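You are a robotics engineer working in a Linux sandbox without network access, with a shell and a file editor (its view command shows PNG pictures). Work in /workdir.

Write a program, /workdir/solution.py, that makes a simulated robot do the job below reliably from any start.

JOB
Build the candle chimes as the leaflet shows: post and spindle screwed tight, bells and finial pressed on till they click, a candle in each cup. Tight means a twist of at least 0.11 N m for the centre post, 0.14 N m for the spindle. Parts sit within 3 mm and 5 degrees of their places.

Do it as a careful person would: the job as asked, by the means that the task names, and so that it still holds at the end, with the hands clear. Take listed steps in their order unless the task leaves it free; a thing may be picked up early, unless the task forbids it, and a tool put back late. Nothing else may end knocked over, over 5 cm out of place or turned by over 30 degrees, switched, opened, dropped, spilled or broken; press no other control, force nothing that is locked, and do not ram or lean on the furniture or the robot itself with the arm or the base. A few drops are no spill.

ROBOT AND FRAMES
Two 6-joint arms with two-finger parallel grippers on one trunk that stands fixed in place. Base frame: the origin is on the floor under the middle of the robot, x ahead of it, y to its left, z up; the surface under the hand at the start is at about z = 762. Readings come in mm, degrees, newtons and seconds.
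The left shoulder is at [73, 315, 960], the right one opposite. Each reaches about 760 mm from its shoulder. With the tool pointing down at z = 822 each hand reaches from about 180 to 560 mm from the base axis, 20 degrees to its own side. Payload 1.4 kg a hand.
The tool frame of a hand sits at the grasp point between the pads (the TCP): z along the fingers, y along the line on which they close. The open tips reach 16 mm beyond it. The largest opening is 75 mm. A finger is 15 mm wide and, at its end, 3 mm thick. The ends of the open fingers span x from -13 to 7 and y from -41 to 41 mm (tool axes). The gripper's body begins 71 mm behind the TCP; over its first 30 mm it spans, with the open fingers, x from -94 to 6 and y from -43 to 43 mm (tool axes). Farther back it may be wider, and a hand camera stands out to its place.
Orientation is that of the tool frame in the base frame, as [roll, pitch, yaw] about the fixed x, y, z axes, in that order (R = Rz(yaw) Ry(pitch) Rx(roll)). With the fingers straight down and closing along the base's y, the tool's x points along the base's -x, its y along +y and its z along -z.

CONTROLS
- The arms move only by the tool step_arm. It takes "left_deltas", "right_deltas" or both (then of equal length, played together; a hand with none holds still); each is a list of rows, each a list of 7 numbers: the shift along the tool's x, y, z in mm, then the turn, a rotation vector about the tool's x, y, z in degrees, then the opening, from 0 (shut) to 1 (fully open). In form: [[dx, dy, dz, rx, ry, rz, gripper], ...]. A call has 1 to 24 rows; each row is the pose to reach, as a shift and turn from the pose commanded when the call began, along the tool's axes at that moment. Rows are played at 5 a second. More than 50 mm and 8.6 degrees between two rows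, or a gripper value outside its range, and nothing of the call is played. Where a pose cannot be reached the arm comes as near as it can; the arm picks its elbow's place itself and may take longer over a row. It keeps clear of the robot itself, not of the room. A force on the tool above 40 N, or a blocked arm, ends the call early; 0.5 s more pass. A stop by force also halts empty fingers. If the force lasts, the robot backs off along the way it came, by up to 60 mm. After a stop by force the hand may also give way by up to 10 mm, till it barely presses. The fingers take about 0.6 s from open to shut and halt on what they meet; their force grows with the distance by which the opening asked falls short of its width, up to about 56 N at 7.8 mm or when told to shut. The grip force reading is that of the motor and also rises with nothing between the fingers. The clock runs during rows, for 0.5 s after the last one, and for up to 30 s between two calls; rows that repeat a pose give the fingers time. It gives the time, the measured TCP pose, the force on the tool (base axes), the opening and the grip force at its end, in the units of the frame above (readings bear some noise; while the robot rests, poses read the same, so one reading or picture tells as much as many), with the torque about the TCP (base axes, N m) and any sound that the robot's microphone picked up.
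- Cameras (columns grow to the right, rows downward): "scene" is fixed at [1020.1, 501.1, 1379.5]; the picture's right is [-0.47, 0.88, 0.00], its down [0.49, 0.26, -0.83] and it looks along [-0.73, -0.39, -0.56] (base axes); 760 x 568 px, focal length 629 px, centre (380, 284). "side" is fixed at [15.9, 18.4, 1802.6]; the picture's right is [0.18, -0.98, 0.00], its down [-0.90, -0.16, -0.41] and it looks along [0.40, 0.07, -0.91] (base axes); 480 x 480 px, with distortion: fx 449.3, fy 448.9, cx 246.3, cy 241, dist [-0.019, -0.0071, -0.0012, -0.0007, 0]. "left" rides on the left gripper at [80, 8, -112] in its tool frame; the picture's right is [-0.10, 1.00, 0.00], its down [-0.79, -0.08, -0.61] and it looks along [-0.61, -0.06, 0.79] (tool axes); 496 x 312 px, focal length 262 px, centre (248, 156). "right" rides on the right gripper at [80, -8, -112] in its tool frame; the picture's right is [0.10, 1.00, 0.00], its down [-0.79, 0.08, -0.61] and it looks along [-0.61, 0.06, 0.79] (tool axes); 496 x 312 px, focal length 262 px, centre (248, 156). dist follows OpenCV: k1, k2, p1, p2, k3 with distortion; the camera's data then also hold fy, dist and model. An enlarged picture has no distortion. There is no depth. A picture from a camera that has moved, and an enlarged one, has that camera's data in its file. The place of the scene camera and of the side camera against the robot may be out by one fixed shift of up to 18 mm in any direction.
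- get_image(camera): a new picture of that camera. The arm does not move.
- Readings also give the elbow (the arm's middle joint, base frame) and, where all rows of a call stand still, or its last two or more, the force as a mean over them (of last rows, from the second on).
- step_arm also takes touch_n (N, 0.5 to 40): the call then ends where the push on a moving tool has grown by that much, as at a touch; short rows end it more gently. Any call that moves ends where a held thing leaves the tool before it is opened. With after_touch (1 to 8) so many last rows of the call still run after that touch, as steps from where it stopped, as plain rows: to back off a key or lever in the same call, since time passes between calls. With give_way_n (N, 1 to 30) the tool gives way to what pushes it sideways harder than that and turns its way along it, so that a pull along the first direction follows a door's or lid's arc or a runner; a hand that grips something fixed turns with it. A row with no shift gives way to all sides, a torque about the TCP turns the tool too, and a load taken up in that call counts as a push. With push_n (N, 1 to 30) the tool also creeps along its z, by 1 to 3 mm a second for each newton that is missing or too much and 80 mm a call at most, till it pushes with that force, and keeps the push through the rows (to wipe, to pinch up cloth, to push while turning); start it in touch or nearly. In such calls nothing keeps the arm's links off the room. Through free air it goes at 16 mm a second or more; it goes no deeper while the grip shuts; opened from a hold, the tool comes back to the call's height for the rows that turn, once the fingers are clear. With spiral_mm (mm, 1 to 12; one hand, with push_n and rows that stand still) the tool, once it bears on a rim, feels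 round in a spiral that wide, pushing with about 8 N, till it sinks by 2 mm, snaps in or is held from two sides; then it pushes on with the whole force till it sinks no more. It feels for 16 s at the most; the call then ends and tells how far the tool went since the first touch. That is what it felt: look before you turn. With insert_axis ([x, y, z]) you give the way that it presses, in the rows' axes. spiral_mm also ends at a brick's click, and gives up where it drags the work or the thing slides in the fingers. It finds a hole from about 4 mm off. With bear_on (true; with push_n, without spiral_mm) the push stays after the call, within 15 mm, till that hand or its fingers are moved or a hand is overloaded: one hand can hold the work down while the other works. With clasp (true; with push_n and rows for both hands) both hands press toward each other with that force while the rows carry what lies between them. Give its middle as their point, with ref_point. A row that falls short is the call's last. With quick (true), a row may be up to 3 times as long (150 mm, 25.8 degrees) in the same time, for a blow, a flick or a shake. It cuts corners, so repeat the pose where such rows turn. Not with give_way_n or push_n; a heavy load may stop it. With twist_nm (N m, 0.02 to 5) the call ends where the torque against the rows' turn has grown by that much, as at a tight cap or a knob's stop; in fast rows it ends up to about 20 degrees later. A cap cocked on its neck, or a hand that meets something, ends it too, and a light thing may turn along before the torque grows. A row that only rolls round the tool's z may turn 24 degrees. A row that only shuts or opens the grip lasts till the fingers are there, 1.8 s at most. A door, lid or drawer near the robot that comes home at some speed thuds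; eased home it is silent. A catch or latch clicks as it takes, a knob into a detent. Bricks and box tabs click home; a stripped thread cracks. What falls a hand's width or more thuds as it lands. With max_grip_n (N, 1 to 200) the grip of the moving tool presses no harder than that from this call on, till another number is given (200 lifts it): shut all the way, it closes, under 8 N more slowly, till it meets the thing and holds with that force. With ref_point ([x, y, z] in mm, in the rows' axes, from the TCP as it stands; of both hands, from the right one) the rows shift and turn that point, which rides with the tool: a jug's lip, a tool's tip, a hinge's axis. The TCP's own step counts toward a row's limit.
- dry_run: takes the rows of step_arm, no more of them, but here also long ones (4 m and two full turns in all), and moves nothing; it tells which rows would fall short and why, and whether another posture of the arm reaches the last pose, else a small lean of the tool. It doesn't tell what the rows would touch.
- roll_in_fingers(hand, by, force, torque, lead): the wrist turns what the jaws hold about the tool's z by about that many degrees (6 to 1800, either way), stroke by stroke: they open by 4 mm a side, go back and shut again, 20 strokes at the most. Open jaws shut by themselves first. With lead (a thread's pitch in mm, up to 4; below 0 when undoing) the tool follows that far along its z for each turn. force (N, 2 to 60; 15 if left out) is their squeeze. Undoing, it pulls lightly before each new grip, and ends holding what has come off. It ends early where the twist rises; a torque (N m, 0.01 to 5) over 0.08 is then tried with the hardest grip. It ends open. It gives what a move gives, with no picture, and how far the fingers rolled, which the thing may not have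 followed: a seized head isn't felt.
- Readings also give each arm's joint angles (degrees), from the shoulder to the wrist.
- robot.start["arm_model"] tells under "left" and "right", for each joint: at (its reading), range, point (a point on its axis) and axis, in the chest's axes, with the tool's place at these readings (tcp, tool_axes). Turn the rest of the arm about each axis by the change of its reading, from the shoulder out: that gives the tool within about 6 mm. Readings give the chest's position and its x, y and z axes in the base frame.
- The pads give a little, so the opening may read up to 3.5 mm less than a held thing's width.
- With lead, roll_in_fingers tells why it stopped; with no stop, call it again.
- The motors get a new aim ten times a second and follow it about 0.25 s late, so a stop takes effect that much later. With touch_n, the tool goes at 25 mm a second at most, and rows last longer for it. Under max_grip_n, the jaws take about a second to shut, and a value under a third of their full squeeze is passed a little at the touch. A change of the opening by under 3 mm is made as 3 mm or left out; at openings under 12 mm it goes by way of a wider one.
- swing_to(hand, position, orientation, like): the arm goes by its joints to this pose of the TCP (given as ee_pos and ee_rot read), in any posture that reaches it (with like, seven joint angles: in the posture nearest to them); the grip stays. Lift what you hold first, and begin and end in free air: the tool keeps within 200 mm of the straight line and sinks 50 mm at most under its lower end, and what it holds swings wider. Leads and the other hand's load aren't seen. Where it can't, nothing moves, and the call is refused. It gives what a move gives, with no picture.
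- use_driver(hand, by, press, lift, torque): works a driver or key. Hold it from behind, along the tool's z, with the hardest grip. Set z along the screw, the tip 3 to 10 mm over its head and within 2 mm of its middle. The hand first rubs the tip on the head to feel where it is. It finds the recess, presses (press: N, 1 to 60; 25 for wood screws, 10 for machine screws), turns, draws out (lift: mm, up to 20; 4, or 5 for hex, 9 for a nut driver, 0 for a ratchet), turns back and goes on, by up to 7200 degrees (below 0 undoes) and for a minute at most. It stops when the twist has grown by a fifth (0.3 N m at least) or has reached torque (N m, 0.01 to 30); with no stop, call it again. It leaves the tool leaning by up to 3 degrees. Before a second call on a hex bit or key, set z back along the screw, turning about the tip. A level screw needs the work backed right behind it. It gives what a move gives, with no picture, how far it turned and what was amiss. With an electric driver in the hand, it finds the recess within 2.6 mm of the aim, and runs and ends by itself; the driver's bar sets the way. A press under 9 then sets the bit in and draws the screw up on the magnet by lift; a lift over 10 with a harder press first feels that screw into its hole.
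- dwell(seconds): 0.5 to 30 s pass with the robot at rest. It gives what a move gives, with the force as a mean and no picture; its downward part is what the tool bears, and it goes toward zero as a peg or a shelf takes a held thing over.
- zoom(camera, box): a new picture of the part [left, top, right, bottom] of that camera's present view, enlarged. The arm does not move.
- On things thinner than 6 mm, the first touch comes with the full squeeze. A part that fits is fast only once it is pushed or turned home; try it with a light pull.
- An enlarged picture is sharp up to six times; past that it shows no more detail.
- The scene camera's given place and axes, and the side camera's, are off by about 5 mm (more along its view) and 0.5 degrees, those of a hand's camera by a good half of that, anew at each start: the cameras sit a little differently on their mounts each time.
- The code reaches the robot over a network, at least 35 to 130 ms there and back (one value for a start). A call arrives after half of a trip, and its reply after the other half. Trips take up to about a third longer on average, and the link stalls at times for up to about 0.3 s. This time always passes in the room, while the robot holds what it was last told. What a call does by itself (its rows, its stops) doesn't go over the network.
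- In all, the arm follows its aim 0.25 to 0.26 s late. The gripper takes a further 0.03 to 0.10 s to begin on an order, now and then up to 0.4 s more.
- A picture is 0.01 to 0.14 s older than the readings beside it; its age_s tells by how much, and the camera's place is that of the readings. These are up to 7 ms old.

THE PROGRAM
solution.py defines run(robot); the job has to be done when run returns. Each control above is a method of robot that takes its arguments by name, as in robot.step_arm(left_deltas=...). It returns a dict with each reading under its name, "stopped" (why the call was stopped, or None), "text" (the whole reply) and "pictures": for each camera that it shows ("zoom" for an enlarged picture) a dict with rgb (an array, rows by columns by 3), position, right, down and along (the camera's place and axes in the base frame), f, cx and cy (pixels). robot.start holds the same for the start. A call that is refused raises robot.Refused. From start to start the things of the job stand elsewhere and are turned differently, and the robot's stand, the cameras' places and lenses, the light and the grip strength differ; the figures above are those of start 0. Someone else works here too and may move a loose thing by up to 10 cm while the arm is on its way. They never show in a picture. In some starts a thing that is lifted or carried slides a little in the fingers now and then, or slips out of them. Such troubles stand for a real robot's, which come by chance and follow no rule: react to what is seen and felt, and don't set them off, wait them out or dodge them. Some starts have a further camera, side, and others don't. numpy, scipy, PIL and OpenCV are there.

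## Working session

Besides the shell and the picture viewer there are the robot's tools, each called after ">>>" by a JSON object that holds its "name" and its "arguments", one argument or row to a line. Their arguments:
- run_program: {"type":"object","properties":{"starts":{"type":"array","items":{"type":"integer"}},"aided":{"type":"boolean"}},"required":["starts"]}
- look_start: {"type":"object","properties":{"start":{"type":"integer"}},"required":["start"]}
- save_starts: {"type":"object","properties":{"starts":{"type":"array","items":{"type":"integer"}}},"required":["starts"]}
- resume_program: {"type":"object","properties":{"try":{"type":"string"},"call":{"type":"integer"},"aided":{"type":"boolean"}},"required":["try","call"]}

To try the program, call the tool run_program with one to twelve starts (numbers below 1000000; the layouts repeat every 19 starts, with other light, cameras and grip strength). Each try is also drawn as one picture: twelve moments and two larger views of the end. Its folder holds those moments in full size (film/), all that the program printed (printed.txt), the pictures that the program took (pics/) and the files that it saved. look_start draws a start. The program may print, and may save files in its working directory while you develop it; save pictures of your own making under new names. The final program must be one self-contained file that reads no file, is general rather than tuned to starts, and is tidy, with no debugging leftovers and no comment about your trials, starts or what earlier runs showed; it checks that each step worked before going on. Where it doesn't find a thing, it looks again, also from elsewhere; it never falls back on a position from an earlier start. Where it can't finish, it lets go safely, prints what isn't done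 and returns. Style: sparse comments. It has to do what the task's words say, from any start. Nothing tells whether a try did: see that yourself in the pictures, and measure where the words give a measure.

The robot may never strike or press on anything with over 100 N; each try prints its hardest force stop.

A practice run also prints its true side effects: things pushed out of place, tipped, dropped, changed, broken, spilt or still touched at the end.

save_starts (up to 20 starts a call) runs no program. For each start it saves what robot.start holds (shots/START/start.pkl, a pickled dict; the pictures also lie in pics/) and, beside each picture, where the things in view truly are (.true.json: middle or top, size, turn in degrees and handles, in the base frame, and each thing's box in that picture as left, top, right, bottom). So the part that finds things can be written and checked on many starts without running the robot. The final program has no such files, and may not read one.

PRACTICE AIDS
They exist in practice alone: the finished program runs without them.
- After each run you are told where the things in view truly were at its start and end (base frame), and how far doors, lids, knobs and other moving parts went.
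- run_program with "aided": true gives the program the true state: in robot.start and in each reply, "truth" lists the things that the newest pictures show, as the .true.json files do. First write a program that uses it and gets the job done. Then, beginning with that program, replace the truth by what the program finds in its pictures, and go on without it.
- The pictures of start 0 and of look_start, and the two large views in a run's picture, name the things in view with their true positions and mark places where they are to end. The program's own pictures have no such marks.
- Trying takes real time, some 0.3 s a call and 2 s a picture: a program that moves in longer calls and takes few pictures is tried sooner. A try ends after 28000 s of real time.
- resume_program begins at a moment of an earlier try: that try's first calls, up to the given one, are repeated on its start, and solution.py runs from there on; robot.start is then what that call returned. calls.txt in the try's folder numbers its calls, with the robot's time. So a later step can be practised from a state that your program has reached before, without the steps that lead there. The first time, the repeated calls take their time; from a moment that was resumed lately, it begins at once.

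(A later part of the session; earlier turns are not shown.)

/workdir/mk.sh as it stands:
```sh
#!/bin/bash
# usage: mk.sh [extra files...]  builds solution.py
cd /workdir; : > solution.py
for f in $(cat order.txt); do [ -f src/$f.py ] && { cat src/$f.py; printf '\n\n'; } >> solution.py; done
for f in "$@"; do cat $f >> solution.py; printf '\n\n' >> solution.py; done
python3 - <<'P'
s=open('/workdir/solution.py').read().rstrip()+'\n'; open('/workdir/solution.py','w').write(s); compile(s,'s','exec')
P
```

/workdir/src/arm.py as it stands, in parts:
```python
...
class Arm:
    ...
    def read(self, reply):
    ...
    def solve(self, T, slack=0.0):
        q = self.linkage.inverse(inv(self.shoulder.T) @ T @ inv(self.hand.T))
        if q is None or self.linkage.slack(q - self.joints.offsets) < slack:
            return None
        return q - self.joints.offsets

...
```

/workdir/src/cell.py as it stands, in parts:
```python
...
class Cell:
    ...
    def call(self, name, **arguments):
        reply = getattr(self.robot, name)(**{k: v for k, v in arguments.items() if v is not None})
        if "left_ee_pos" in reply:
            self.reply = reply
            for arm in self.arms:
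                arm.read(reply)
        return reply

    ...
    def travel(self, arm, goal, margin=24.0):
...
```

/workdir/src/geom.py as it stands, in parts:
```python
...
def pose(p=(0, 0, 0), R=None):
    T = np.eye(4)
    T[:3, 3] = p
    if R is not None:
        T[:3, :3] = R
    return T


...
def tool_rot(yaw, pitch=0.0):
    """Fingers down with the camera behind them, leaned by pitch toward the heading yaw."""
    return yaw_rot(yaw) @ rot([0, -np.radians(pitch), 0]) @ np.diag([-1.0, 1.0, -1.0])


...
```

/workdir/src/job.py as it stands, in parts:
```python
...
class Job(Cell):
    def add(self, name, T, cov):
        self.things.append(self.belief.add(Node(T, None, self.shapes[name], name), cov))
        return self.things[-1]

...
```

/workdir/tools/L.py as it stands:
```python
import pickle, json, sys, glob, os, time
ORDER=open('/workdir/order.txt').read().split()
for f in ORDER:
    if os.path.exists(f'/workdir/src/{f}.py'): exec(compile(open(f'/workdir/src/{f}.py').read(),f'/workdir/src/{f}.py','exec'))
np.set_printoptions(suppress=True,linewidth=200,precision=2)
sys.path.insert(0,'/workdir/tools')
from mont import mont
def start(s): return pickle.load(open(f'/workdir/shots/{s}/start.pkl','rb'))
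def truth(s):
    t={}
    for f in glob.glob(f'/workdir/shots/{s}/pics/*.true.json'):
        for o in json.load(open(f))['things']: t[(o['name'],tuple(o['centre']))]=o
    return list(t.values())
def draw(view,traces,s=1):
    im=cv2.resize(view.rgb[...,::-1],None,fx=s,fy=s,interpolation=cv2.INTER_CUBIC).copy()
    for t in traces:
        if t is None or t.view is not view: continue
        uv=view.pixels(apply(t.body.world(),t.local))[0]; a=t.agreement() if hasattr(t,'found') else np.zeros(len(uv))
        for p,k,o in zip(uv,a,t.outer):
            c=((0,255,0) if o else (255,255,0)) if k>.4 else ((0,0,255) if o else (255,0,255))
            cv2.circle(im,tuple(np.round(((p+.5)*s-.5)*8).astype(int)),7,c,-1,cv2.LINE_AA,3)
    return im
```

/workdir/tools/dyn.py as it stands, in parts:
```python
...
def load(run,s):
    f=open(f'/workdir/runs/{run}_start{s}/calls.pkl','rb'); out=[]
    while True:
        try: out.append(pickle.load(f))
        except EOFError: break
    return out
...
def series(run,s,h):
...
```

View /tmp/m.png

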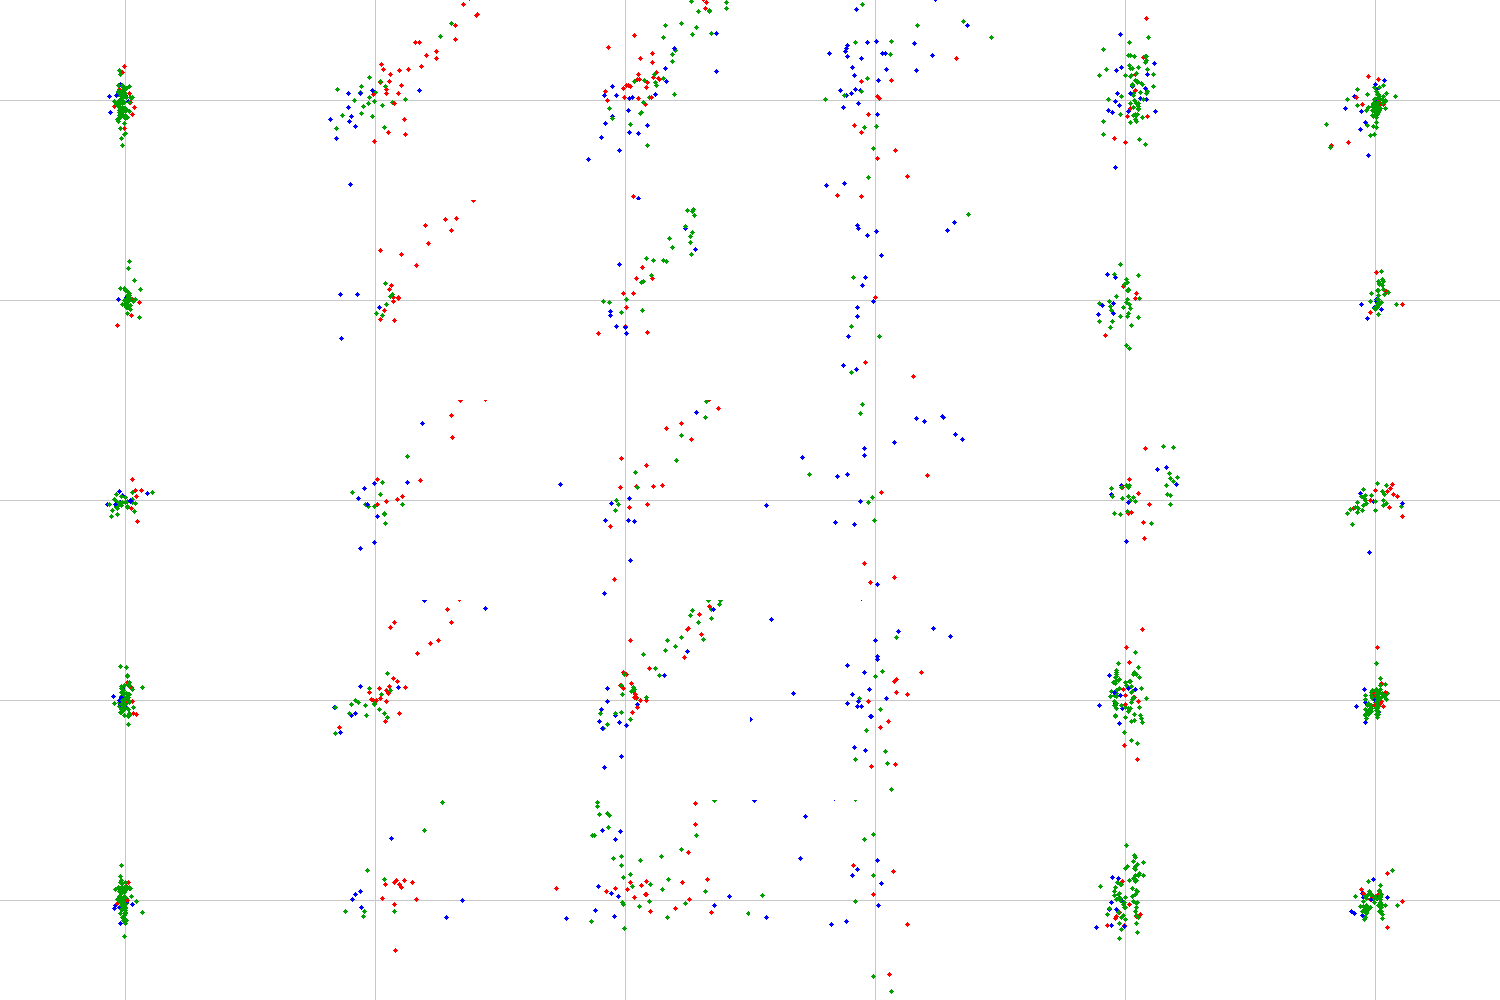

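```bash
cd /workdir && cat > /tmp/d2.py <<'E'
__name__='x'
exec(open('/workdir/tools/dyn.py').read())
o=series('011',7,'left')
for a,b in zip(o[:-1],o[1:]):
    if b[0]<44 or 81<b[0]<127: print('%3d r%2d'%(b[0],b[6]),'dcmd',' '.join('%6.2f'%x for x in np.degrees(b[2]-a[2])),' dq',' '.join('%6.2f'%x for x in np.degrees(b[1]-a[1])),' e',' '.join('%5.2f'%x for x in np.degrees(b[2]-b[1])))
c=load('011',7); print(c[30][3]['text'])
E
python3 /tmp/d2.py; grep -v '@' runs/011_start14/log.txt | sed -n '/CHOSEN bell/,/LEFT/p' | cut -c1-220 | head -24
```

```text
 12 r 9 dcmd -10.11  18.52 -28.94  24.73 -16.92 -65.01  dq  -9.66  18.54 -28.23  23.74 -16.75 -64.87  e -0.29 -0.02  0.28 -0.00 -0.07 -0.13
 14 r17 dcmd  20.54   4.49  -7.50   3.81  36.12 127.71  dq  20.16   4.51  -7.30   3.93  35.94 127.42  e  0.08 -0.03  0.09 -0.13  0.12  0.16
 16 r 1 dcmd   0.00   0.00   0.00   0.00   0.00   0.00  dq  -0.01   0.01  -0.02   0.00  -0.00  -0.01  e  0.09 -0.04  0.11 -0.13  0.12  0.17
 17 r12 dcmd -58.43 -23.48  68.10 -80.07 -28.20 -74.62  dq -58.03 -23.00  67.77 -79.93 -27.82 -74.05  e -0.31 -0.52  0.44 -0.27 -0.26 -0.40
 20 r 5 dcmd  -0.69   5.27   2.99  -7.95   0.14  -1.06  dq  -1.00   4.52   3.19  -7.64  -0.19  -1.49  e  0.01  0.23  0.25 -0.59  0.07  0.03
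 22 r 4 dcmd   0.52   3.86   0.61  -4.45   0.49   0.38  dq   0.42   3.79   0.57  -4.47   0.11   0.24  e  0.11  0.30  0.29 -0.57  0.46  0.17
 24 r 2 dcmd   0.38   0.33   0.49  -0.84   0.64   0.33  dq   0.60   0.50   0.48  -1.05   1.05   0.63  e -0.11  0.12  0.31 -0.36  0.05 -0.14
 25 r 4 dcmd   0.00   0.00   0.00   0.00   0.00   0.00  dq  -0.17  -0.09   0.12  -0.51  -0.26  -0.16  e  0.06  0.21  0.19  0.15  0.30  0.03
 26 r 7 dcmd  -0.06  -8.87  -2.56  11.44  -0.04  -0.05  dq  -0.13  -8.16  -1.99  11.19  -0.01  -0.01  e  0.13 -0.50 -0.38  0.40  0.28 -0.01
 28 r16 dcmd  40.92  43.29 -75.82  31.79   3.23   2.97  dq  41.10  42.12 -75.94  32.10   3.71   3.33  e -0.04  0.67 -0.25  0.09 -0.21 -0.37
 31 r 3 dcmd  -0.09   1.75   1.65  -3.30  -0.62   0.48  dq  -0.01   2.10   0.83  -2.66  -0.50   0.03  e -0.12  0.32  0.57 -0.56 -0.32  0.08
 32 r 2 dcmd  -0.08  -0.36   0.85  -0.67  -0.12   0.46  dq  -0.05  -0.05   1.42  -0.93  -0.08   0.40  e -0.15 -0.00 -0.00 -0.29 -0.37  0.14
 33 r 2 dcmd  -0.03  -0.34  -0.52   0.24  -0.05   0.06  dq  -0.12  -0.12  -0.67   0.21  -0.26  -0.01  e -0.07 -0.23  0.14 -0.26 -0.16  0.21
 36 r 2 dcmd  -0.08  -0.54   0.45   0.05  -0.19   0.07  dq  -0.05  -0.02   0.32   0.04  -0.25   0.06  e -0.10 -0.74  0.27 -0.25 -0.10  0.22
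 37 r 2 dcmd  -0.04  -0.52   0.14   0.01   0.05   0.01  dq  -0.02  -0.38   0.11   0.16   0.04   0.07  e -0.12 -0.88  0.30 -0.41 -0.09  0.16
 38 r 2 dcmd  -0.01  -0.14   0.03  -0.16   0.01  -0.06  dq  -0.01  -0.50   0.37  -0.59  -0.01  -0.12  e -0.13 -0.53 -0.04  0.02 -0.08  0.22
 41 r10 dcmd  -0.00   2.70   1.18  -3.47  -0.09   0.07  dq  -0.11   1.90   0.97  -3.03  -0.31   0.22  e -0.02  0.27  0.17 -0.42  0.15  0.07
 84 r 1 dcmd   0.00   0.00   0.00   0.00   0.00   0.00  dq  -0.04  -0.00  -0.38   0.58  -0.03   0.01  e -0.02 -0.77  0.46  0.06  0.23  0.03
 85 r24 dcmd -49.93 -23.13  28.45  52.69  -3.63  46.90  dq -49.79 -24.79  29.30  52.70  -3.21  47.18  e -0.17  0.89 -0.39  0.05 -0.19 -0.25
 88 r 5 dcmd   0.12   5.78   0.56  -3.89   0.59  -2.80  dq  -0.01   6.15   0.51  -3.97   0.05  -2.77  e -0.04  0.52 -0.34  0.13  0.36 -0.29
 90 r 4 dcmd   0.00   1.17   0.96  -2.64   0.54  -0.21  dq   0.02   1.58   0.22  -1.90   0.52  -0.15  e -0.06  0.12  0.41 -0.61  0.38 -0.35
 92 r 2 dcmd   0.03  -0.30   0.93  -1.11   0.04  -0.08  dq   0.07  -0.07   0.91  -1.17   0.07  -0.16  e -0.10 -0.11  0.43 -0.54  0.35 -0.27
 93 r 2 dcmd  -0.03  -0.23   0.02   0.07  -0.04   0.10  dq  -0.00  -0.05   0.05  -0.08   0.06   0.01  e -0.13 -0.28  0.40 -0.39  0.25 -0.18
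 94 r 2 dcmd  -0.03  -0.17  -0.04   0.15  -0.10   0.09  dq  -0.12  -0.16   0.17  -0.14  -0.02   0.01  e -0.05 -0.29  0.19 -0.10  0.17 -0.10
 95 r 4 dcmd   0.00   0.00   0.00   0.00   0.00   0.00  dq   0.17  -0.02   0.16   0.06   0.08   0.04  e -0.21 -0.27  0.03 -0.15  0.09 -0.14
 96 r 7 dcmd  -0.05  -5.10  -2.17   7.28   0.01  -0.05  dq  -0.05  -4.98  -1.88   6.80  -0.07  -0.04  e -0.21 -0.39 -0.26  0.32  0.17 -0.14
 98 r24 dcmd  62.53   6.47 -26.56 -71.49 -11.31 -41.95  dq  62.18   5.49 -26.09 -71.11 -11.06 -41.90  e  0.14  0.60 -0.73 -0.06 -0.08 -0.19
 99 r 5 dcmd  -1.19  23.58 -17.00  -6.47  -1.16  -0.29  dq  -0.96  23.57 -17.57  -6.14  -1.05  -0.13  e -0.09  0.61 -0.16 -0.38 -0.19 -0.35
102 r 3 dcmd   0.41   2.54  -1.18  -2.22   0.36   0.35  dq   0.32   2.69  -1.22  -1.83   0.31  -0.00  e -0.00  0.46 -0.12 -0.78 -0.13 -0.00
103 r 2 dcmd   0.10  -0.20   0.17  -0.45   0.07   0.34  dq  -0.00   0.07  -0.22  -0.25  -0.14   0.25  e  0.10  0.19  0.27 -0.98  0.08  0.09
104 r 2 dcmd   0.10  -0.27   0.38  -0.19   0.21   0.09  dq   0.08   0.03  -0.12  -0.26   0.07  -0.05  e  0.12 -0.11  0.76 -0.91  0.22  0.23
107 r 2 dcmd   0.23  -0.27   0.46   0.15   0.18   0.19  dq   0.17   0.04   0.70  -0.29  -0.02   0.01  e  0.18 -0.42  0.53 -0.48  0.42  0.41
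108 r 2 dcmd   0.06  -0.32  -0.22   0.43   0.20   0.18  dq   0.25  -0.24  -0.14   0.71   0.62   0.52  e -0.01 -0.49  0.45 -0.76  0.01  0.07
109 r 2 dcmd  -0.19  -0.08  -0.07  -0.29  -0.42  -0.34  dq  -0.09   0.07   0.00  -0.42  -0.08  -0.28  e -0.11 -0.65  0.38 -0.63 -0.33  0.01
112 r 2 dcmd  -0.13  -0.30   0.15   0.01  -0.13  -0.02  dq  -0.12  -0.48   0.27  -0.01  -0.03   0.00  e -0.13 -0.46  0.26 -0.61 -0.43 -0.02
113 r 2 dcmd  -0.01   0.19  -0.13   0.03  -0.10  -0.03  dq  -0.02  -0.01   0.48  -0.24  -0.11  -0.01  e -0.13 -0.27 -0.35 -0.34 -0.42 -0.03
114 r 2 dcmd   0.00   0.20  -0.60   0.26   0.01  -0.01  dq  -0.07   0.07  -0.49   0.20   0.02   0.01  e -0.05 -0.14 -0.46 -0.27 -0.43 -0.06
117 r 2 dcmd  -0.10   0.25  -0.17   0.01  -0.10  -0.02  dq  -0.02  -0.01  -0.22   0.01  -0.02  -0.02  e -0.14  0.12 -0.41 -0.27 -0.51 -0.06
118 r 2 dcmd  -0.08   0.26   0.05   0.01  -0.08   0.00  dq  -0.11   0.03  -0.06  -0.05  -0.41  -0.06  e -0.12  0.35 -0.31 -0.21 -0.18  0.00
119 r 2 dcmd   0.02   0.22   0.12   0.05   0.33   0.06  dq   0.04   0.19   0.06  -0.14   0.14   0.07  e -0.13  0.38 -0.25 -0.02  0.02 -0.01
122 r 2 dcmd  -0.11   0.08   0.03   0.12  -0.11  -0.02  dq  -0.10   0.23  -0.28   0.07  -0.20  -0.02  e -0.13  0.23  0.07  0.03  0.10 -0.01
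123 r 2 dcmd  -0.00  -0.15   0.31   0.06   0.09   0.00  dq   0.03  -0.07   0.04   0.37   0.04  -0.00  e -0.16  0.15  0.34 -0.28  0.16  0.00
124 r 6 dcmd   0.00   2.12   0.04  -2.27   0.01  -0.00  dq  -0.05   2.10  -0.24  -1.86   0.05  -0.02  e -0.11  0.18  0.62 -0.69  0.11  0.02
time_s: 73.3
left_ee_pos: [537.0, -129.4, 811.4]
left_ee_rot: [176.2, 51.8, 127.6]
left_contact_force: [-1.1, 0.5, 5.4]
left_mean force: [-1.41, 0.82, 5.82]
left_wrist_torque: [0.12, 0.1, 0.01]
left_opening: 12.6
left_gripper_force: 54.7
left_joint angles: [41.1, 59.8, 0.0, 67.0, 1.5, 84.9, -7.0]
left_elbow: [247.0, 137.1, 1093.0]
right_ee_pos: [254.9, -471.5, 984.9]
right_ee_rot: [179.1, 10.3, 140.2]
right_contact_force: [1.5, -1.0, -0.1]
right_mean force: [0.81, -0.23, 0.39]
right_wrist_torque: [0.05, 0.04, -0.01]
right_opening: 75.0
right_gripper_force: 0.1
right_joint angles: [-41.8, -2.6, 0.0, 105.1, 67.2, 88.7, -2.0]
right_elbow: [66.1, -305.0, 1224.0]
left joints allow a turn about the tool's z of: [110.0, -120.0]
chest position: [-0.1, -0.1, 960.0]
chest axes: [[1.0, 0.0, 0.0001], [0.0, 1.0, 0.0], [-0.0001, 0.0, 1.0]]
CHOSEN bell left pitch 15 [ 12.2  27.2 114.2  22.   90.2  13.8] [68.2 56.8 59.  47.5 91.  16.1] 
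  #16 t32 L1 0.0mm 0.0d g38 > 370.1 -7.5 947.3 F-1,2,-1 M-0.04 op38.0 sq0   
  #17 t34 L8 257.9mm 19.4d g38 > 414.6 219.9 839.0 F1,-1,-0 M0.04 op38.0 sq0   
  #20 t36 L4 27.1mm 0.4d g38 touch_=20 > 415.4 221.8 815.9 F0,-1,1 M0.04 op38.0 sq0   
  #22 t38 L5 18.1mm 0.5d g38 touch_=20 > 415.8 221.0 798.6 F0,1,1 M0.02 op38.0 sq0   
  #24 t40 L2 3.1mm 0.5d g38 > 413.5 220.7 793.8 F0,0,0 M-0.01 op38.0 sq0   
  #25 t40 L2 2.4mm 0.5d g38 > 414.4 220.6 794.1 F-2,1,-0 M0.01 op38.0 sq0   
  #26 t42 L2 1.8mm 0.4d g38 > 414.6 221.1 795.3 F2,-0,0 M0.00 op38.0 sq0   
  #27 t44 L4 0.0mm 0.0d g0 max_gr=50 > 414.5 220.8 795.4 F1,0,-2 M0.00 op0.0 sq43   
  #28 t46 L7 42.0mm 0.0d g0 > 413.8 221.1 835.2 F-0,0,-0 M0.00 op0.0 sq43   
    TRUE bell 425,308,777 y-68 t0 f762; bell 327,365,777 y-115 t0 f762; 
  #30 t50 L15 431.2mm 53.6d g0 > 253.0 -174.2 847.5 F-0,2,0 M0.01 op0.0 sq43   
hover off [-4.1  3.5 40.4] tilt 0.5 sd [2.4 3.3 3. ] 
    TRUE arm 310,-171,775 y-174 t0 f762; bell 425,308,777 y-68 t0 f762; bell 327,365,777 y-115 t0 f762; 
  #32 t52 L3 15.8mm 0.6d g0 touch_=20 > 249.2 -171.5 831.6 F1,0,1 M-0.01 op0.0 sq43   
  #33 t53 L2 2.9mm 0.5d g0 > 248.6 -172.4 827.6 F-3,9,-0 M-0.02 op0.0 sq43   
  #34 t54 L2 1.2mm 0.3d g0 > 247.4 -173.3 827.1 F3,-9,1 M-0.01 op0.0 sq43   
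hover off [ 0.2 -1.1 21.8] tilt 0.4 sd [2.4 3.2 2.9] 
    TRUE arm 310,-171,775 y-174 t0 f762; bell 425,308,777 y-68 t0 f762; bell 327,365,777 y-115 t0 f762; 
  #36 t55 L2 3.7mm 0.4d g0 > 248.0 -170.9 826.0 F2,-6,0 M-0.05 op0.0 sq43   
  #37 t56 L2 3.9mm 0.7d g0 > 248.7 -172.0 828.5 F0,-1,0 M0.00 op0.0 sq43   
  #38 t57 L2 1.1mm 0.3d g0 > 248.6 -171.9 828.5 F1,0,-1 M-0.01 op0.0 sq44   
hover off [ 0.1  0.1 24.5] tilt 0.1 sd [2.4 3.2 2.9] 
    TRUE arm 310,-171,775 y-174 t0 f762; bell 425,308,777 y-68 t0 f762; bell 327,365,777 y-115 t0 f762; 
```

```bash
cd /workdir && cat > exp/x5.py <<'E'
def run(robot):
    s=Job(robot); arm=s.arms[1]; rg=np.random.default_rng(1)
    T=pose([420,-60,990],tool_rot(30,30)); s.travel(arm,arm.solve(T))
    def go(v,n=1,rest=1):
        R=arm.reading[:3,:3]; s.call('step_arm',right_deltas=[[*map(float,R.T@v*min(1,(k+1)/n)),0.,0.,0.,1.] for k in range(n+rest)])
    for k in range(4): s.call('step_arm',right_deltas=[[0,0,0,0,0,0,1.]]*3)
    for v,n in [((0,0,-10),2),((0,0,10),2),((3,0,0),1),((-3,0,0),1),((0,0,-10),10),((0,0,10),10),((0,3,0),6),((0,-3,0),6)]:
        go(np.array(v,float),n,0)
        for k in range(5): s.call('step_arm',right_deltas=[[0,0,0,0,0,0,1.]]*(1 if k<3 else 10))
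    for d in(-1,1):
        for k in range(14): go(np.array([0,0,d*1.5]),1,0)
    for d in(-1,1):
        for k in range(14): go(np.array([d*.6,0,0]),3,0)
E
./mk.sh dev.py exp/common.py exp/x5.py
```

```text
(no output)
```

>>> {"name": "run_program", "arguments": {
  "starts": [3]
}}

```text
start 3: the program ran to its end; ended at 141 s after 109 calls; force stops 0; side effects: none; picture: runs/012_start3/film.png
truly, at the start (base frame, mm): chime base middle [348.0, 30.0, 779.0], turned -79.0 degrees; chime candle middle [375.0, 436.0, 818.0], turned -87.0 degrees; chime candle middle [378.0, 391.0, 818.0], turned -87.0 degrees; chime candle middle [380.0, 346.0, 818.0], turned -87.0 degrees; chime candle middle [383.0, 301.0, 818.0], turned -87.0 degrees; bell arm middle [198.0, -165.0, 775.0], turned -104.0 degrees; vane wheel middle [316.0, -227.0, 806.0], turned -100.0 degrees; centre post middle [345.0, -113.0, 830.0], turned -64.0 degrees; spindle middle [340.0, 198.0, 773.0], turned 75.0 degrees; bell middle [558.0, 354.0, 777.0], turned -163.0 degrees; bell middle [290.0, 421.0, 777.0], turned 144.0 degrees; flame finial middle [246.0, 209.0, 771.0], turned -2.0 degrees; candle rack middle [379.0, 369.0, 775.0], turned -87.0 degrees; leaflet middle [607.0, 50.0, 895.0], turned -77.0 degrees; flapjack middle [473.0, 794.0, 779.0], turned -171.0 degrees
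truly, at the end (base frame, mm): chime base middle [348.0, 30.0, 779.0], turned -79.0 degrees; chime candle middle [375.0, 436.0, 818.0], turned -87.0 degrees; chime candle middle [378.0, 391.0, 818.0], turned -87.0 degrees; chime candle middle [380.0, 346.0, 818.0], turned -87.0 degrees; chime candle middle [383.0, 301.0, 818.0], turned -87.0 degrees; bell arm middle [198.0, -165.0, 775.0], turned -104.0 degrees; vane wheel middle [316.0, -227.0, 806.0], turned -100.0 degrees; centre post middle [345.0, -113.0, 830.0], turned -64.0 degrees; spindle middle [340.0, 198.0, 773.0], turned 75.0 degrees; bell middle [558.0, 354.0, 777.0], turned -163.0 degrees; bell middle [290.0, 421.0, 777.0], turned 144.0 degrees; flame finial middle [246.0, 209.0, 771.0], turned -2.0 degrees; leaflet middle [607.0, 50.0, 895.0], turned -77.0 degrees; candle rack middle [379.0, 369.0, 775.0], turned -87.0 degrees; flapjack middle [473.0, 794.0, 779.0], turned -171.0 degrees
```

```bash
cd /workdir && cat > /tmp/d2.py <<'E'
__name__='x'
exec(open('/workdir/tools/dyn.py').read())
o=series('012',3,'right'); c={x[0]:x[3] for x in load('012',3)}
for a,b in zip(o[:-1],o[1:]):
    if b[0]<36 or 53<b[0]<75: print('%3d t%.1f'%(b[0],c[b[0]]['time_s']),c[b[0]]['right_ee_pos'],'dc',' '.join('%5.2f'%x for x in np.degrees(b[2]-a[2])[1:4]),' e',' '.join('%5.2f'%x for x in np.degrees(b[2]-b[1])),' tau',' '.join('%5.2f'%x for x in b[3][:4]))
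E
python3 /tmp/d2.py
```

```text
  2 t3.8 [417.6, -60.3, 987.2] dc  0.00  0.00  0.00  e -0.13  0.14 -0.69  0.15 -0.04 -0.30  tau  0.77  0.32  0.55  0.33
  3 t5.0 [417.6, -60.3, 987.2] dc  0.00  0.00  0.00  e -0.13  0.14 -0.69  0.15 -0.04 -0.30  tau  0.48  0.31  0.28  0.08
  4 t6.3 [417.7, -60.3, 987.3] dc  0.00  0.00  0.00  e -0.12  0.12 -0.65  0.12 -0.03 -0.29  tau -0.01 -0.05  0.17  0.17
  5 t7.5 [417.7, -60.3, 987.3] dc  0.00  0.00  0.00  e -0.13  0.21 -0.80  0.28 -0.04 -0.29  tau -0.39  0.22  0.44  0.29
  6 t8.6 [419.2, -59.7, 980.8] dc -0.02  2.29 -2.28  e -0.10  0.12  0.02 -0.15 -0.10 -0.34  tau  0.27 -0.19  0.17  0.27
  7 t9.4 [419.2, -59.7, 980.9] dc  0.00  0.00  0.00  e -0.10  0.12  0.04 -0.17 -0.10 -0.34  tau  0.14  0.10  0.19  0.14
  8 t10.2 [419.2, -59.7, 980.9] dc  0.00  0.00  0.00  e -0.10  0.12  0.04 -0.17 -0.10 -0.34  tau  0.06 -0.25 -0.28 -0.11
  9 t11.1 [419.2, -59.8, 980.8] dc  0.00  0.00  0.00  e -0.09  0.14  0.00 -0.14 -0.09 -0.33  tau  0.05 -0.26 -0.25 -0.09
 10 t13.7 [419.2, -59.8, 980.8] dc  0.00  0.00  0.00  e -0.08  0.05  0.15 -0.30 -0.08 -0.34  tau -0.04  0.10 -0.10 -0.15
 11 t16.3 [419.2, -59.9, 980.7] dc  0.00  0.00  0.00  e -0.07  0.06  0.11 -0.28 -0.08 -0.32  tau -0.11  0.07 -0.07 -0.07
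 12 t17.4 [419.1, -59.3, 989.0] dc  0.02 -2.30  2.28  e -0.14  0.10 -0.35  0.25 -0.07 -0.30  tau -0.22  1.43  2.51  1.54
 13 t18.2 [419.3, -59.5, 989.4] dc  0.00  0.00  0.00  e -0.11  0.08 -0.24  0.15 -0.11 -0.36  tau  0.22  0.47  0.82  0.51
 14 t19.0 [419.3, -59.5, 989.5] dc  0.00  0.00  0.00  e -0.11  0.08 -0.22  0.13 -0.11 -0.36  tau  0.02 -0.27  0.22  0.33
 15 t19.9 [419.3, -59.5, 989.5] dc  0.00  0.00  0.00  e -0.11  0.08 -0.22  0.13 -0.11 -0.36  tau -0.11  0.08  0.38  0.31
 16 t22.5 [419.6, -59.5, 989.6] dc  0.00  0.00  0.00  e -0.09  0.02 -0.12  0.09 -0.09 -0.33  tau  0.56  0.29  0.37  0.17
 17 t25.1 [419.7, -59.4, 989.6] dc  0.00  0.00  0.00  e -0.09  0.08 -0.23  0.24 -0.10 -0.34  tau  0.35  0.74  1.03  0.56
 18 t26.0 [421.0, -58.4, 989.3] dc  0.57 -0.75  0.17  e -0.34  0.28 -0.56  0.37 -0.18 -0.47  tau  0.10  1.22  2.70  1.90
 19 t26.8 [421.2, -58.8, 989.6] dc  0.00  0.00  0.00  e -0.29  0.29 -0.51  0.30 -0.20 -0.51  tau -0.09  0.15  0.36  0.24
 20 t27.6 [421.2, -58.8, 989.6] dc  0.00  0.00  0.00  e -0.29  0.29 -0.51  0.30 -0.20 -0.51  tau  0.52 -0.16  0.16  0.22
 21 t28.5 [421.2, -58.8, 989.6] dc  0.00  0.00  0.00  e -0.29  0.29 -0.51  0.30 -0.20 -0.51  tau  0.29  0.38  0.80  0.54
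 22 t31.1 [421.3, -58.8, 989.7] dc  0.00  0.00  0.00  e -0.28  0.37 -0.62  0.44 -0.21 -0.50  tau -0.36  0.22  0.41  0.29
 23 t33.8 [421.4, -58.8, 989.7] dc  0.00  0.00  0.00  e -0.28  0.35 -0.59  0.43 -0.20 -0.49  tau -0.44  0.26  0.37  0.20
 24 t34.6 [420.0, -59.8, 988.2] dc -0.57  0.75 -0.17  e -0.01 -0.10 -0.25  0.24 -0.05 -0.28  tau  0.07 -0.19 -0.89 -0.73
 25 t35.4 [420.0, -59.8, 988.0] dc  0.00  0.00  0.00  e -0.01 -0.19 -0.14  0.13 -0.04 -0.28  tau  0.09 -0.12 -0.41 -0.31
 26 t36.3 [420.0, -59.8, 988.0] dc  0.00  0.00  0.00  e -0.01 -0.19 -0.14  0.13 -0.04 -0.28  tau -0.02 -0.19 -0.44 -0.29
 27 t37.1 [420.0, -59.9, 988.0] dc  0.00  0.00  0.00  e  0.00 -0.18 -0.16  0.13 -0.04 -0.27  tau  0.46 -0.16 -0.59 -0.48
 28 t39.7 [419.9, -59.9, 988.0] dc  0.00  0.00  0.00  e -0.01 -0.16 -0.18  0.14 -0.04 -0.27  tau  0.09  0.11 -0.27 -0.33
 29 t42.4 [419.9, -60.0, 987.9] dc  0.00  0.00  0.00  e  0.01 -0.14 -0.22  0.17 -0.03 -0.26  tau -0.08 -0.03 -0.19 -0.17
 30 t45.0 [419.3, -59.1, 980.0] dc -0.02  2.30 -2.28  e -0.14 -0.24  0.41 -0.47 -0.05 -0.31  tau  0.15 -0.09 -0.60 -0.50
 31 t45.9 [419.3, -59.1, 980.0] dc  0.00  0.00  0.00  e -0.14 -0.24  0.41 -0.47 -0.05 -0.31  tau -0.02  0.03 -0.32 -0.31
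 32 t46.7 [419.3, -59.1, 980.0] dc  0.00  0.00  0.00  e -0.14 -0.24  0.41 -0.47 -0.05 -0.31  tau  0.08  0.07 -0.21 -0.21
 33 t47.5 [419.3, -59.1, 980.0] dc  0.00  0.00  0.00  e -0.14 -0.24  0.41 -0.47 -0.05 -0.31  tau -0.01 -0.22 -0.39 -0.21
 34 t50.2 [419.3, -59.2, 979.9] dc  0.00  0.00  0.00  e -0.13 -0.23  0.37 -0.45 -0.04 -0.30  tau -0.09 -0.34 -0.51 -0.28
 35 t52.8 [419.3, -59.2, 979.9] dc  0.00  0.00  0.00  e -0.13 -0.23  0.37 -0.45 -0.04 -0.30  tau -0.02  0.40  0.28  0.06
 54 t83.3 [419.9, -59.8, 988.5] dc -0.01  0.35 -0.34  e -0.01 -0.09  0.15 -0.16  0.00 -0.19  tau -0.10 -0.48 -0.55 -0.23
 55 t84.1 [419.6, -60.2, 986.0] dc -0.01  0.35 -0.34  e  0.02 -0.07 -0.07 -0.06  0.02 -0.17  tau -0.32 -0.29 -0.36 -0.16
 56 t84.9 [419.3, -60.1, 985.1] dc -0.00  0.35 -0.34  e -0.06 -0.13  0.17 -0.35 -0.11 -0.24  tau -0.27 -0.32 -0.65 -0.46
 57 t85.8 [419.1, -59.9, 982.7] dc -0.00  0.34 -0.34  e -0.10 -0.11 -0.05 -0.14 -0.13 -0.27  tau -0.00 -0.45 -0.59 -0.29
 58 t86.6 [419.9, -59.5, 982.8] dc -0.00  0.34 -0.34  e -0.05 -0.13  0.26 -0.24 -0.02 -0.22  tau -0.04 -0.58 -0.84 -0.44
 59 t87.4 [419.7, -59.3, 982.2] dc  0.00  0.34 -0.34  e -0.09 -0.11  0.45 -0.44 -0.04 -0.25  tau  0.05 -0.17 -0.31 -0.18
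 60 t88.3 [420.4, -59.1, 981.1] dc  0.00  0.34 -0.34  e -0.06 -0.09  0.44 -0.26 -0.04 -0.22  tau  0.00 -0.09 -0.10 -0.03
 61 t89.1 [420.0, -58.7, 979.8] dc  0.00  0.34 -0.34  e -0.13 -0.15  0.60 -0.45 -0.02 -0.20  tau  0.02 -0.34 -0.66 -0.40
 62 t90.0 [419.7, -58.9, 978.5] dc  0.01  0.33 -0.34  e -0.13 -0.15  0.69 -0.63 -0.01 -0.20  tau -0.13 -0.21 -0.29 -0.14
 63 t90.8 [419.6, -59.0, 976.5] dc  0.01  0.33 -0.34  e -0.12 -0.12  0.53 -0.51 -0.01 -0.20  tau -0.04 -0.18 -0.22 -0.09
 64 t91.6 [419.2, -59.6, 973.8] dc  0.01  0.33 -0.34  e -0.09 -0.07  0.22 -0.35 -0.03 -0.26  tau -0.50 -0.14 -0.54 -0.43
 65 t92.5 [419.8, -60.2, 972.3] dc  0.01  0.32 -0.34  e  0.03 -0.10  0.26 -0.36  0.03 -0.15  tau -0.03 -0.75 -1.82 -1.25
 66 t93.3 [418.9, -60.0, 969.8] dc  0.02  0.32 -0.34  e -0.11 -0.06  0.02 -0.26 -0.13 -0.28  tau -0.16 -0.16 -0.43 -0.29
 67 t94.1 [419.8, -60.0, 969.7] dc  0.02  0.32 -0.34  e  0.00 -0.03  0.22 -0.30  0.01 -0.17  tau -0.29 -0.22 -0.11  0.06
 68 t95.0 [419.8, -60.2, 970.0] dc -0.02 -0.32  0.34  e  0.03 -0.02 -0.07 -0.02  0.02 -0.15  tau -0.04  0.92  1.21  0.58
 69 t95.8 [419.4, -60.3, 969.9] dc -0.01 -0.32  0.34  e -0.03 -0.04 -0.36  0.20 -0.10 -0.21  tau -0.07  0.34  0.52  0.28
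 70 t96.6 [419.7, -59.8, 971.5] dc -0.01 -0.32  0.34  e -0.07 -0.07 -0.34  0.29 -0.13 -0.24  tau  0.07  0.41  0.41  0.15
 71 t97.5 [420.1, -59.5, 973.7] dc -0.01 -0.33  0.34  e -0.08 -0.08 -0.19  0.26 -0.14 -0.24  tau -0.17  0.32  0.55  0.32
 72 t98.3 [420.5, -59.8, 975.6] dc -0.01 -0.33  0.34  e  0.03 -0.02 -0.21  0.34  0.01 -0.14  tau  0.46  0.30 -0.91 -1.08
 73 t99.2 [420.2, -59.6, 976.7] dc -0.01 -0.33  0.34  e -0.02  0.01 -0.35  0.43 -0.02 -0.19  tau -0.35 -0.61 -1.08 -0.69
 74 t100.0 [419.2, -58.4, 976.8] dc -0.00 -0.34  0.34  e -0.26 -0.05 -0.55  0.59 -0.13 -0.23  tau -0.01  0.59  0.45  0.04
```

```bash
cd /workdir && cat > /tmp/d2.py <<'E'
__name__='x'
exec(open('/workdir/tools/dyn.py').read())
o=series('011',14,'left'); c={x[0]:x for x in load('011',14)}
for a,b in zip(o[:-1],o[1:]):
    if 46<b[0]<75: print('%3d'%(b[0]),c[b[0]][3]['left_ee_pos'],'e',' '.join('%5.2f'%x for x in np.degrees(b[2]-b[1])),' -tau/K',' '.join('%5.2f'%x for x in np.degrees(-b[3]/[80,80,80,10,10,10])[:4]),c[b[0]][3]['stopped'])
ks=set()
for f in glob.glob('/workdir/runs/011*'):
    for x in load('011',int(f.split('start')[1])):
        ks|=set(x[3]); ks.add(x[3]['stopped'])
print(ks)
E
python3 /tmp/d2.py; cat runs/*/log.txt | grep -o 'row [0-9]* (.*' | sed 's/row [0-9]* ([a-z]*)//' | cut -c1-60| sort | uniq -c
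```

```text
 47 [240.5, -189.4, 813.9] e -0.03  2.36  1.40 -3.20  0.22 -0.22  -tau/K -0.15  2.97  1.73  1.77 None
 48 [240.7, -189.6, 813.6] e -0.04  2.93  1.40 -3.58  0.15 -0.20  -tau/K -0.00  2.91  1.36 -1.25 None
 49 [241.0, -190.3, 813.2] e -0.01  3.27  1.80 -4.20  0.20 -0.26  -tau/K -0.17  3.64  1.77 -0.73 None
 50 [241.1, -191.0, 812.9] e -0.04  3.73  2.00 -4.66  0.16 -0.17  -tau/K  0.13  4.20  2.21  0.51 None
 51 [241.5, -191.4, 812.7] e  0.00  4.19  2.24 -5.23  0.21 -0.21  -tau/K -0.19  4.26  2.01 -1.42 None
 52 [241.4, -191.7, 813.0] e -0.01  4.62  2.66 -6.08  0.20 -0.23  -tau/K  0.07  4.20  2.09 -0.47 None
 53 [241.5, -192.0, 813.0] e -0.02  5.14  2.84 -6.68  0.17 -0.23  -tau/K -0.09  3.92  1.74 -2.31 None
 54 [241.7, -192.3, 812.8] e  0.01  5.68  2.92 -7.17  0.24 -0.18  -tau/K -0.24  4.06  1.80 -2.31 None
 55 [241.8, -192.6, 812.8] e  0.00  6.22  3.04 -7.74  0.21 -0.18  -tau/K -0.13  3.57  1.44 -3.35 None
 56 [241.9, -192.8, 812.8] e  0.01  6.69  3.32 -8.49  0.21 -0.17  -tau/K -0.35  4.16  2.03 -0.69 None
 57 [241.8, -193.2, 813.2] e -0.02  7.29  3.45 -9.11  0.17 -0.19  -tau/K -0.36  4.04  1.94 -0.92 None
 58 [241.9, -193.6, 813.3] e -0.01  7.32  3.39 -8.96  0.24 -0.17  -tau/K  0.06  3.87  1.67 -2.62 None
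 59 [242.0, -193.8, 813.9] e -0.02  6.38  3.04 -7.58  0.21 -0.17  -tau/K -0.16  3.08  2.17  5.08 None
 60 [242.4, -193.5, 814.3] e  0.02  5.80  2.73 -6.68  0.23 -0.13  -tau/K  0.02  2.31  1.34  1.60 None
 61 [242.4, -193.5, 814.3] e  0.02  5.31  2.47 -5.92  0.23 -0.13  -tau/K  0.24  0.94 -0.25 -6.36 None
 62 [241.2, -191.9, 808.7] e  0.00  4.68  2.46 -5.98  0.36 -0.13  -tau/K -0.23  0.22 -0.24 -3.13 None
 63 [239.9, -187.5, 826.8] e  0.02  1.43  3.70 -5.77  0.36 -0.09  -tau/K -0.16 -0.31 -0.13  0.35 None
 65 [240.3, -187.9, 828.9] e  0.01  1.74  3.57 -5.66  0.27 -0.07  -tau/K  0.32 -0.01  0.11  0.96 None
 66 [297.4, 258.5, 826.6] e  0.03  8.30  2.77 -11.45  0.31 -0.03  -tau/K -0.05  0.18  0.55  2.21 None
 69 [291.1, 265.0, 796.0] e -0.11 10.83  1.28 -11.97  0.02 -0.25  -tau/K -0.13  0.07  0.00 -0.45 None
 71 [290.6, 265.1, 779.0] e  0.12 11.17  0.51 -11.32 -0.01  0.05  -tau/K  0.07 -0.03 -0.20 -1.03 None
 73 [290.3, 264.9, 777.1] e  0.23 11.09  0.49 -11.20  0.01  0.45  -tau/K -0.03  0.07 -0.03 -0.31 None
 74 [288.9, 265.2, 776.2] e  0.04 10.79  0.51 -11.29 -0.03 -0.23  -tau/K -0.00  0.14  0.28  0.95 None
{'right_contact_force', 'right_wrist_torque', 'time_s', 'stopped', 'chest axes', None, 'left_elbow', 'right_mean force', 'left_contact_force', 'left_opening', 'text', 'right_joint angles', "right joints allow a turn about the tool's z of", 'right_gripper_force', 'left_joint angles', 'left_gripper_force', 'right_ee_pos', 'chest position', "left joints allow a turn about the tool's z of", 'right_opening', 'left_wrist_torque', 'left_mean force', 'right_elbow', 'left_ee_pos', 'left_ee_rot', 'right_ee_rot', 'left hand out of reach, approached as far as the arm can'}
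     21 : the force on the tool changed by as much as was asked;   
     10 : the force on the tool changed by as much as was asked; t  
      3 : the torque grew by the amount asked; the commanded pose  
      9 : the torque grew by the amount asked; the commanded pose   
      1 row 2 (left hand): the torque grew by the amount asked; the 
      6 row 2 (row 2: the arm would meet the robot's body; short by 
      1 row 21 (left hand): the torque grew by the amount asked; the
      2 row 3 (left hand): the torque grew by the amount asked; the 
      1 row 3 (row 3: the arm would meet the robot's body; short by 
      1 row 4 (left hand): the arm was blocked (hand on something ou
      1 row 4 (row 4: the arm would meet the robot's body; short by 
      1 row 5 (left hand): the arm was blocked (hand on something ou
```

```bash
cd /workdir && grep -e "robot's body" -e 'was blocked' runs/01*/log.txt | cut -c1-200; grep -c 'out of reach' runs/01*/log.txt; python3 - <<'E'
__name__='x'
exec(open('/workdir/tools/dyn.py').read())
for x in load('011',14):
    if 'left hand out of reach, approached as far as the arm can' in x[3]: print(x[0],x[3]['left hand out of reach, approached as far as the arm can'],x[3]['left_joint angles'])
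print(start(14)['arm_model']['left']['range'])
E
```

```text
runs/010_start4/log.txt:  #406 t580 R7 7.3mm 40.0d g0 twist_=0.2 > 296.0 33.8 928.6 F0,2,-3 M-0.05 op21.2 sq28  {'right hand out of reach, approached as far as the arm can': "row 4 (row 4: the arm wou
runs/011_start14/log.txt:  #51 t76 L5 5.0mm 0.0d g0 > 249.6 -178.1 802.1 F-1,2,13 M0.03 op0.0 sq43  {'left hand out of reach, approached as far as the arm can': "row 3 (row 3: the arm would meet the r
runs/011_start14/log.txt:  #52 t77 L5 5.0mm 0.0d g0 > 249.5 -178.4 802.4 F-0,1,12 M0.04 op0.0 sq43  {'left hand out of reach, approached as far as the arm can': "row 2 (row 2: the arm would meet the r
runs/011_start14/log.txt:  #53 t78 L5 5.0mm 0.0d g0 > 249.6 -178.7 802.4 F-1,2,12 M0.01 op0.0 sq43  {'left hand out of reach, approached as far as the arm can': "row 2 (row 2: the arm would meet the r
runs/011_start14/log.txt:  #54 t79 L5 5.0mm 0.0d g0 > 249.8 -179.0 802.1 F-2,2,12 M0.07 op0.0 sq43  {'left hand out of reach, approached as far as the arm can': "row 2 (row 2: the arm would meet the r
runs/011_start14/log.txt:  #55 t80 L5 5.0mm 0.0d g0 > 249.9 -179.3 802.1 F-2,3,11 M0.04 op0.0 sq43  {'left hand out of reach, approached as far as the arm can': "row 2 (row 2: the arm would meet the r
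runs/011_start14/log.txt:  #56 t81 L5 5.0mm 0.0d g0 > 250.0 -179.5 802.1 F-2,1,12 M0.01 op0.0 sq43  {'left hand out of reach, approached as far as the arm can': "row 2 (row 2: the arm would meet the r
runs/011_start14/log.txt:  #57 t82 L5 5.0mm 0.0d g0 > 249.9 -179.9 802.5 F-2,1,12 M0.03 op0.0 sq44  {'left hand out of reach, approached as far as the arm can': "row 2 (row 2: the arm would meet the r
runs/010_start0/log.txt:0
runs/010_start12/log.txt:0
runs/010_start4/log.txt:1
runs/010_start7/log.txt:0
runs/011_start12/log.txt:0
runs/011_start14/log.txt:7
runs/011_start4/log.txt:0
runs/011_start7/log.txt:0
runs/012_start3/log.txt:0
51 row 3 (row 3: the arm would meet the robot's body; short by 3.0 mm and 0.0 degrees) [68.6, 55.8, 0.0, 60.4, 44.7, 91.0, 17.3]
52 row 2 (row 2: the arm would meet the robot's body; short by 3.0 mm and 0.0 degrees) [68.6, 55.8, 0.0, 60.4, 44.6, 91.0, 17.3]
53 row 2 (row 2: the arm would meet the robot's body; short by 3.0 mm and 0.0 degrees) [68.6, 55.8, 0.0, 60.4, 44.5, 91.0, 17.3]
54 row 2 (row 2: the arm would meet the robot's body; short by 4.0 mm and 0.0 degrees) [68.6, 55.8, 0.0, 60.4, 44.4, 91.0, 17.3]
55 row 2 (row 2: the arm would meet the robot's body; short by 3.0 mm and 0.0 degrees) [68.6, 55.8, 0.0, 60.4, 44.4, 91.0, 17.3]
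56 row 2 (row 2: the arm would meet the robot's body; short by 3.0 mm and 0.0 degrees) [68.6, 55.8, 0.0, 60.4, 44.3, 91.0, 17.3]
57 row 2 (row 2: the arm would meet the robot's body; short by 3.0 mm and 0.0 degrees) [68.6, 55.8, 0.0, 60.4, 44.2, 91.0, 17.3]
[[-148.0, 173.0], [-88.0, 118.0], [0.0, 0.0], [2.0, 175.0], [-88.0, 88.0], [2.0, 178.0], [-118.0, 118.0]]
```

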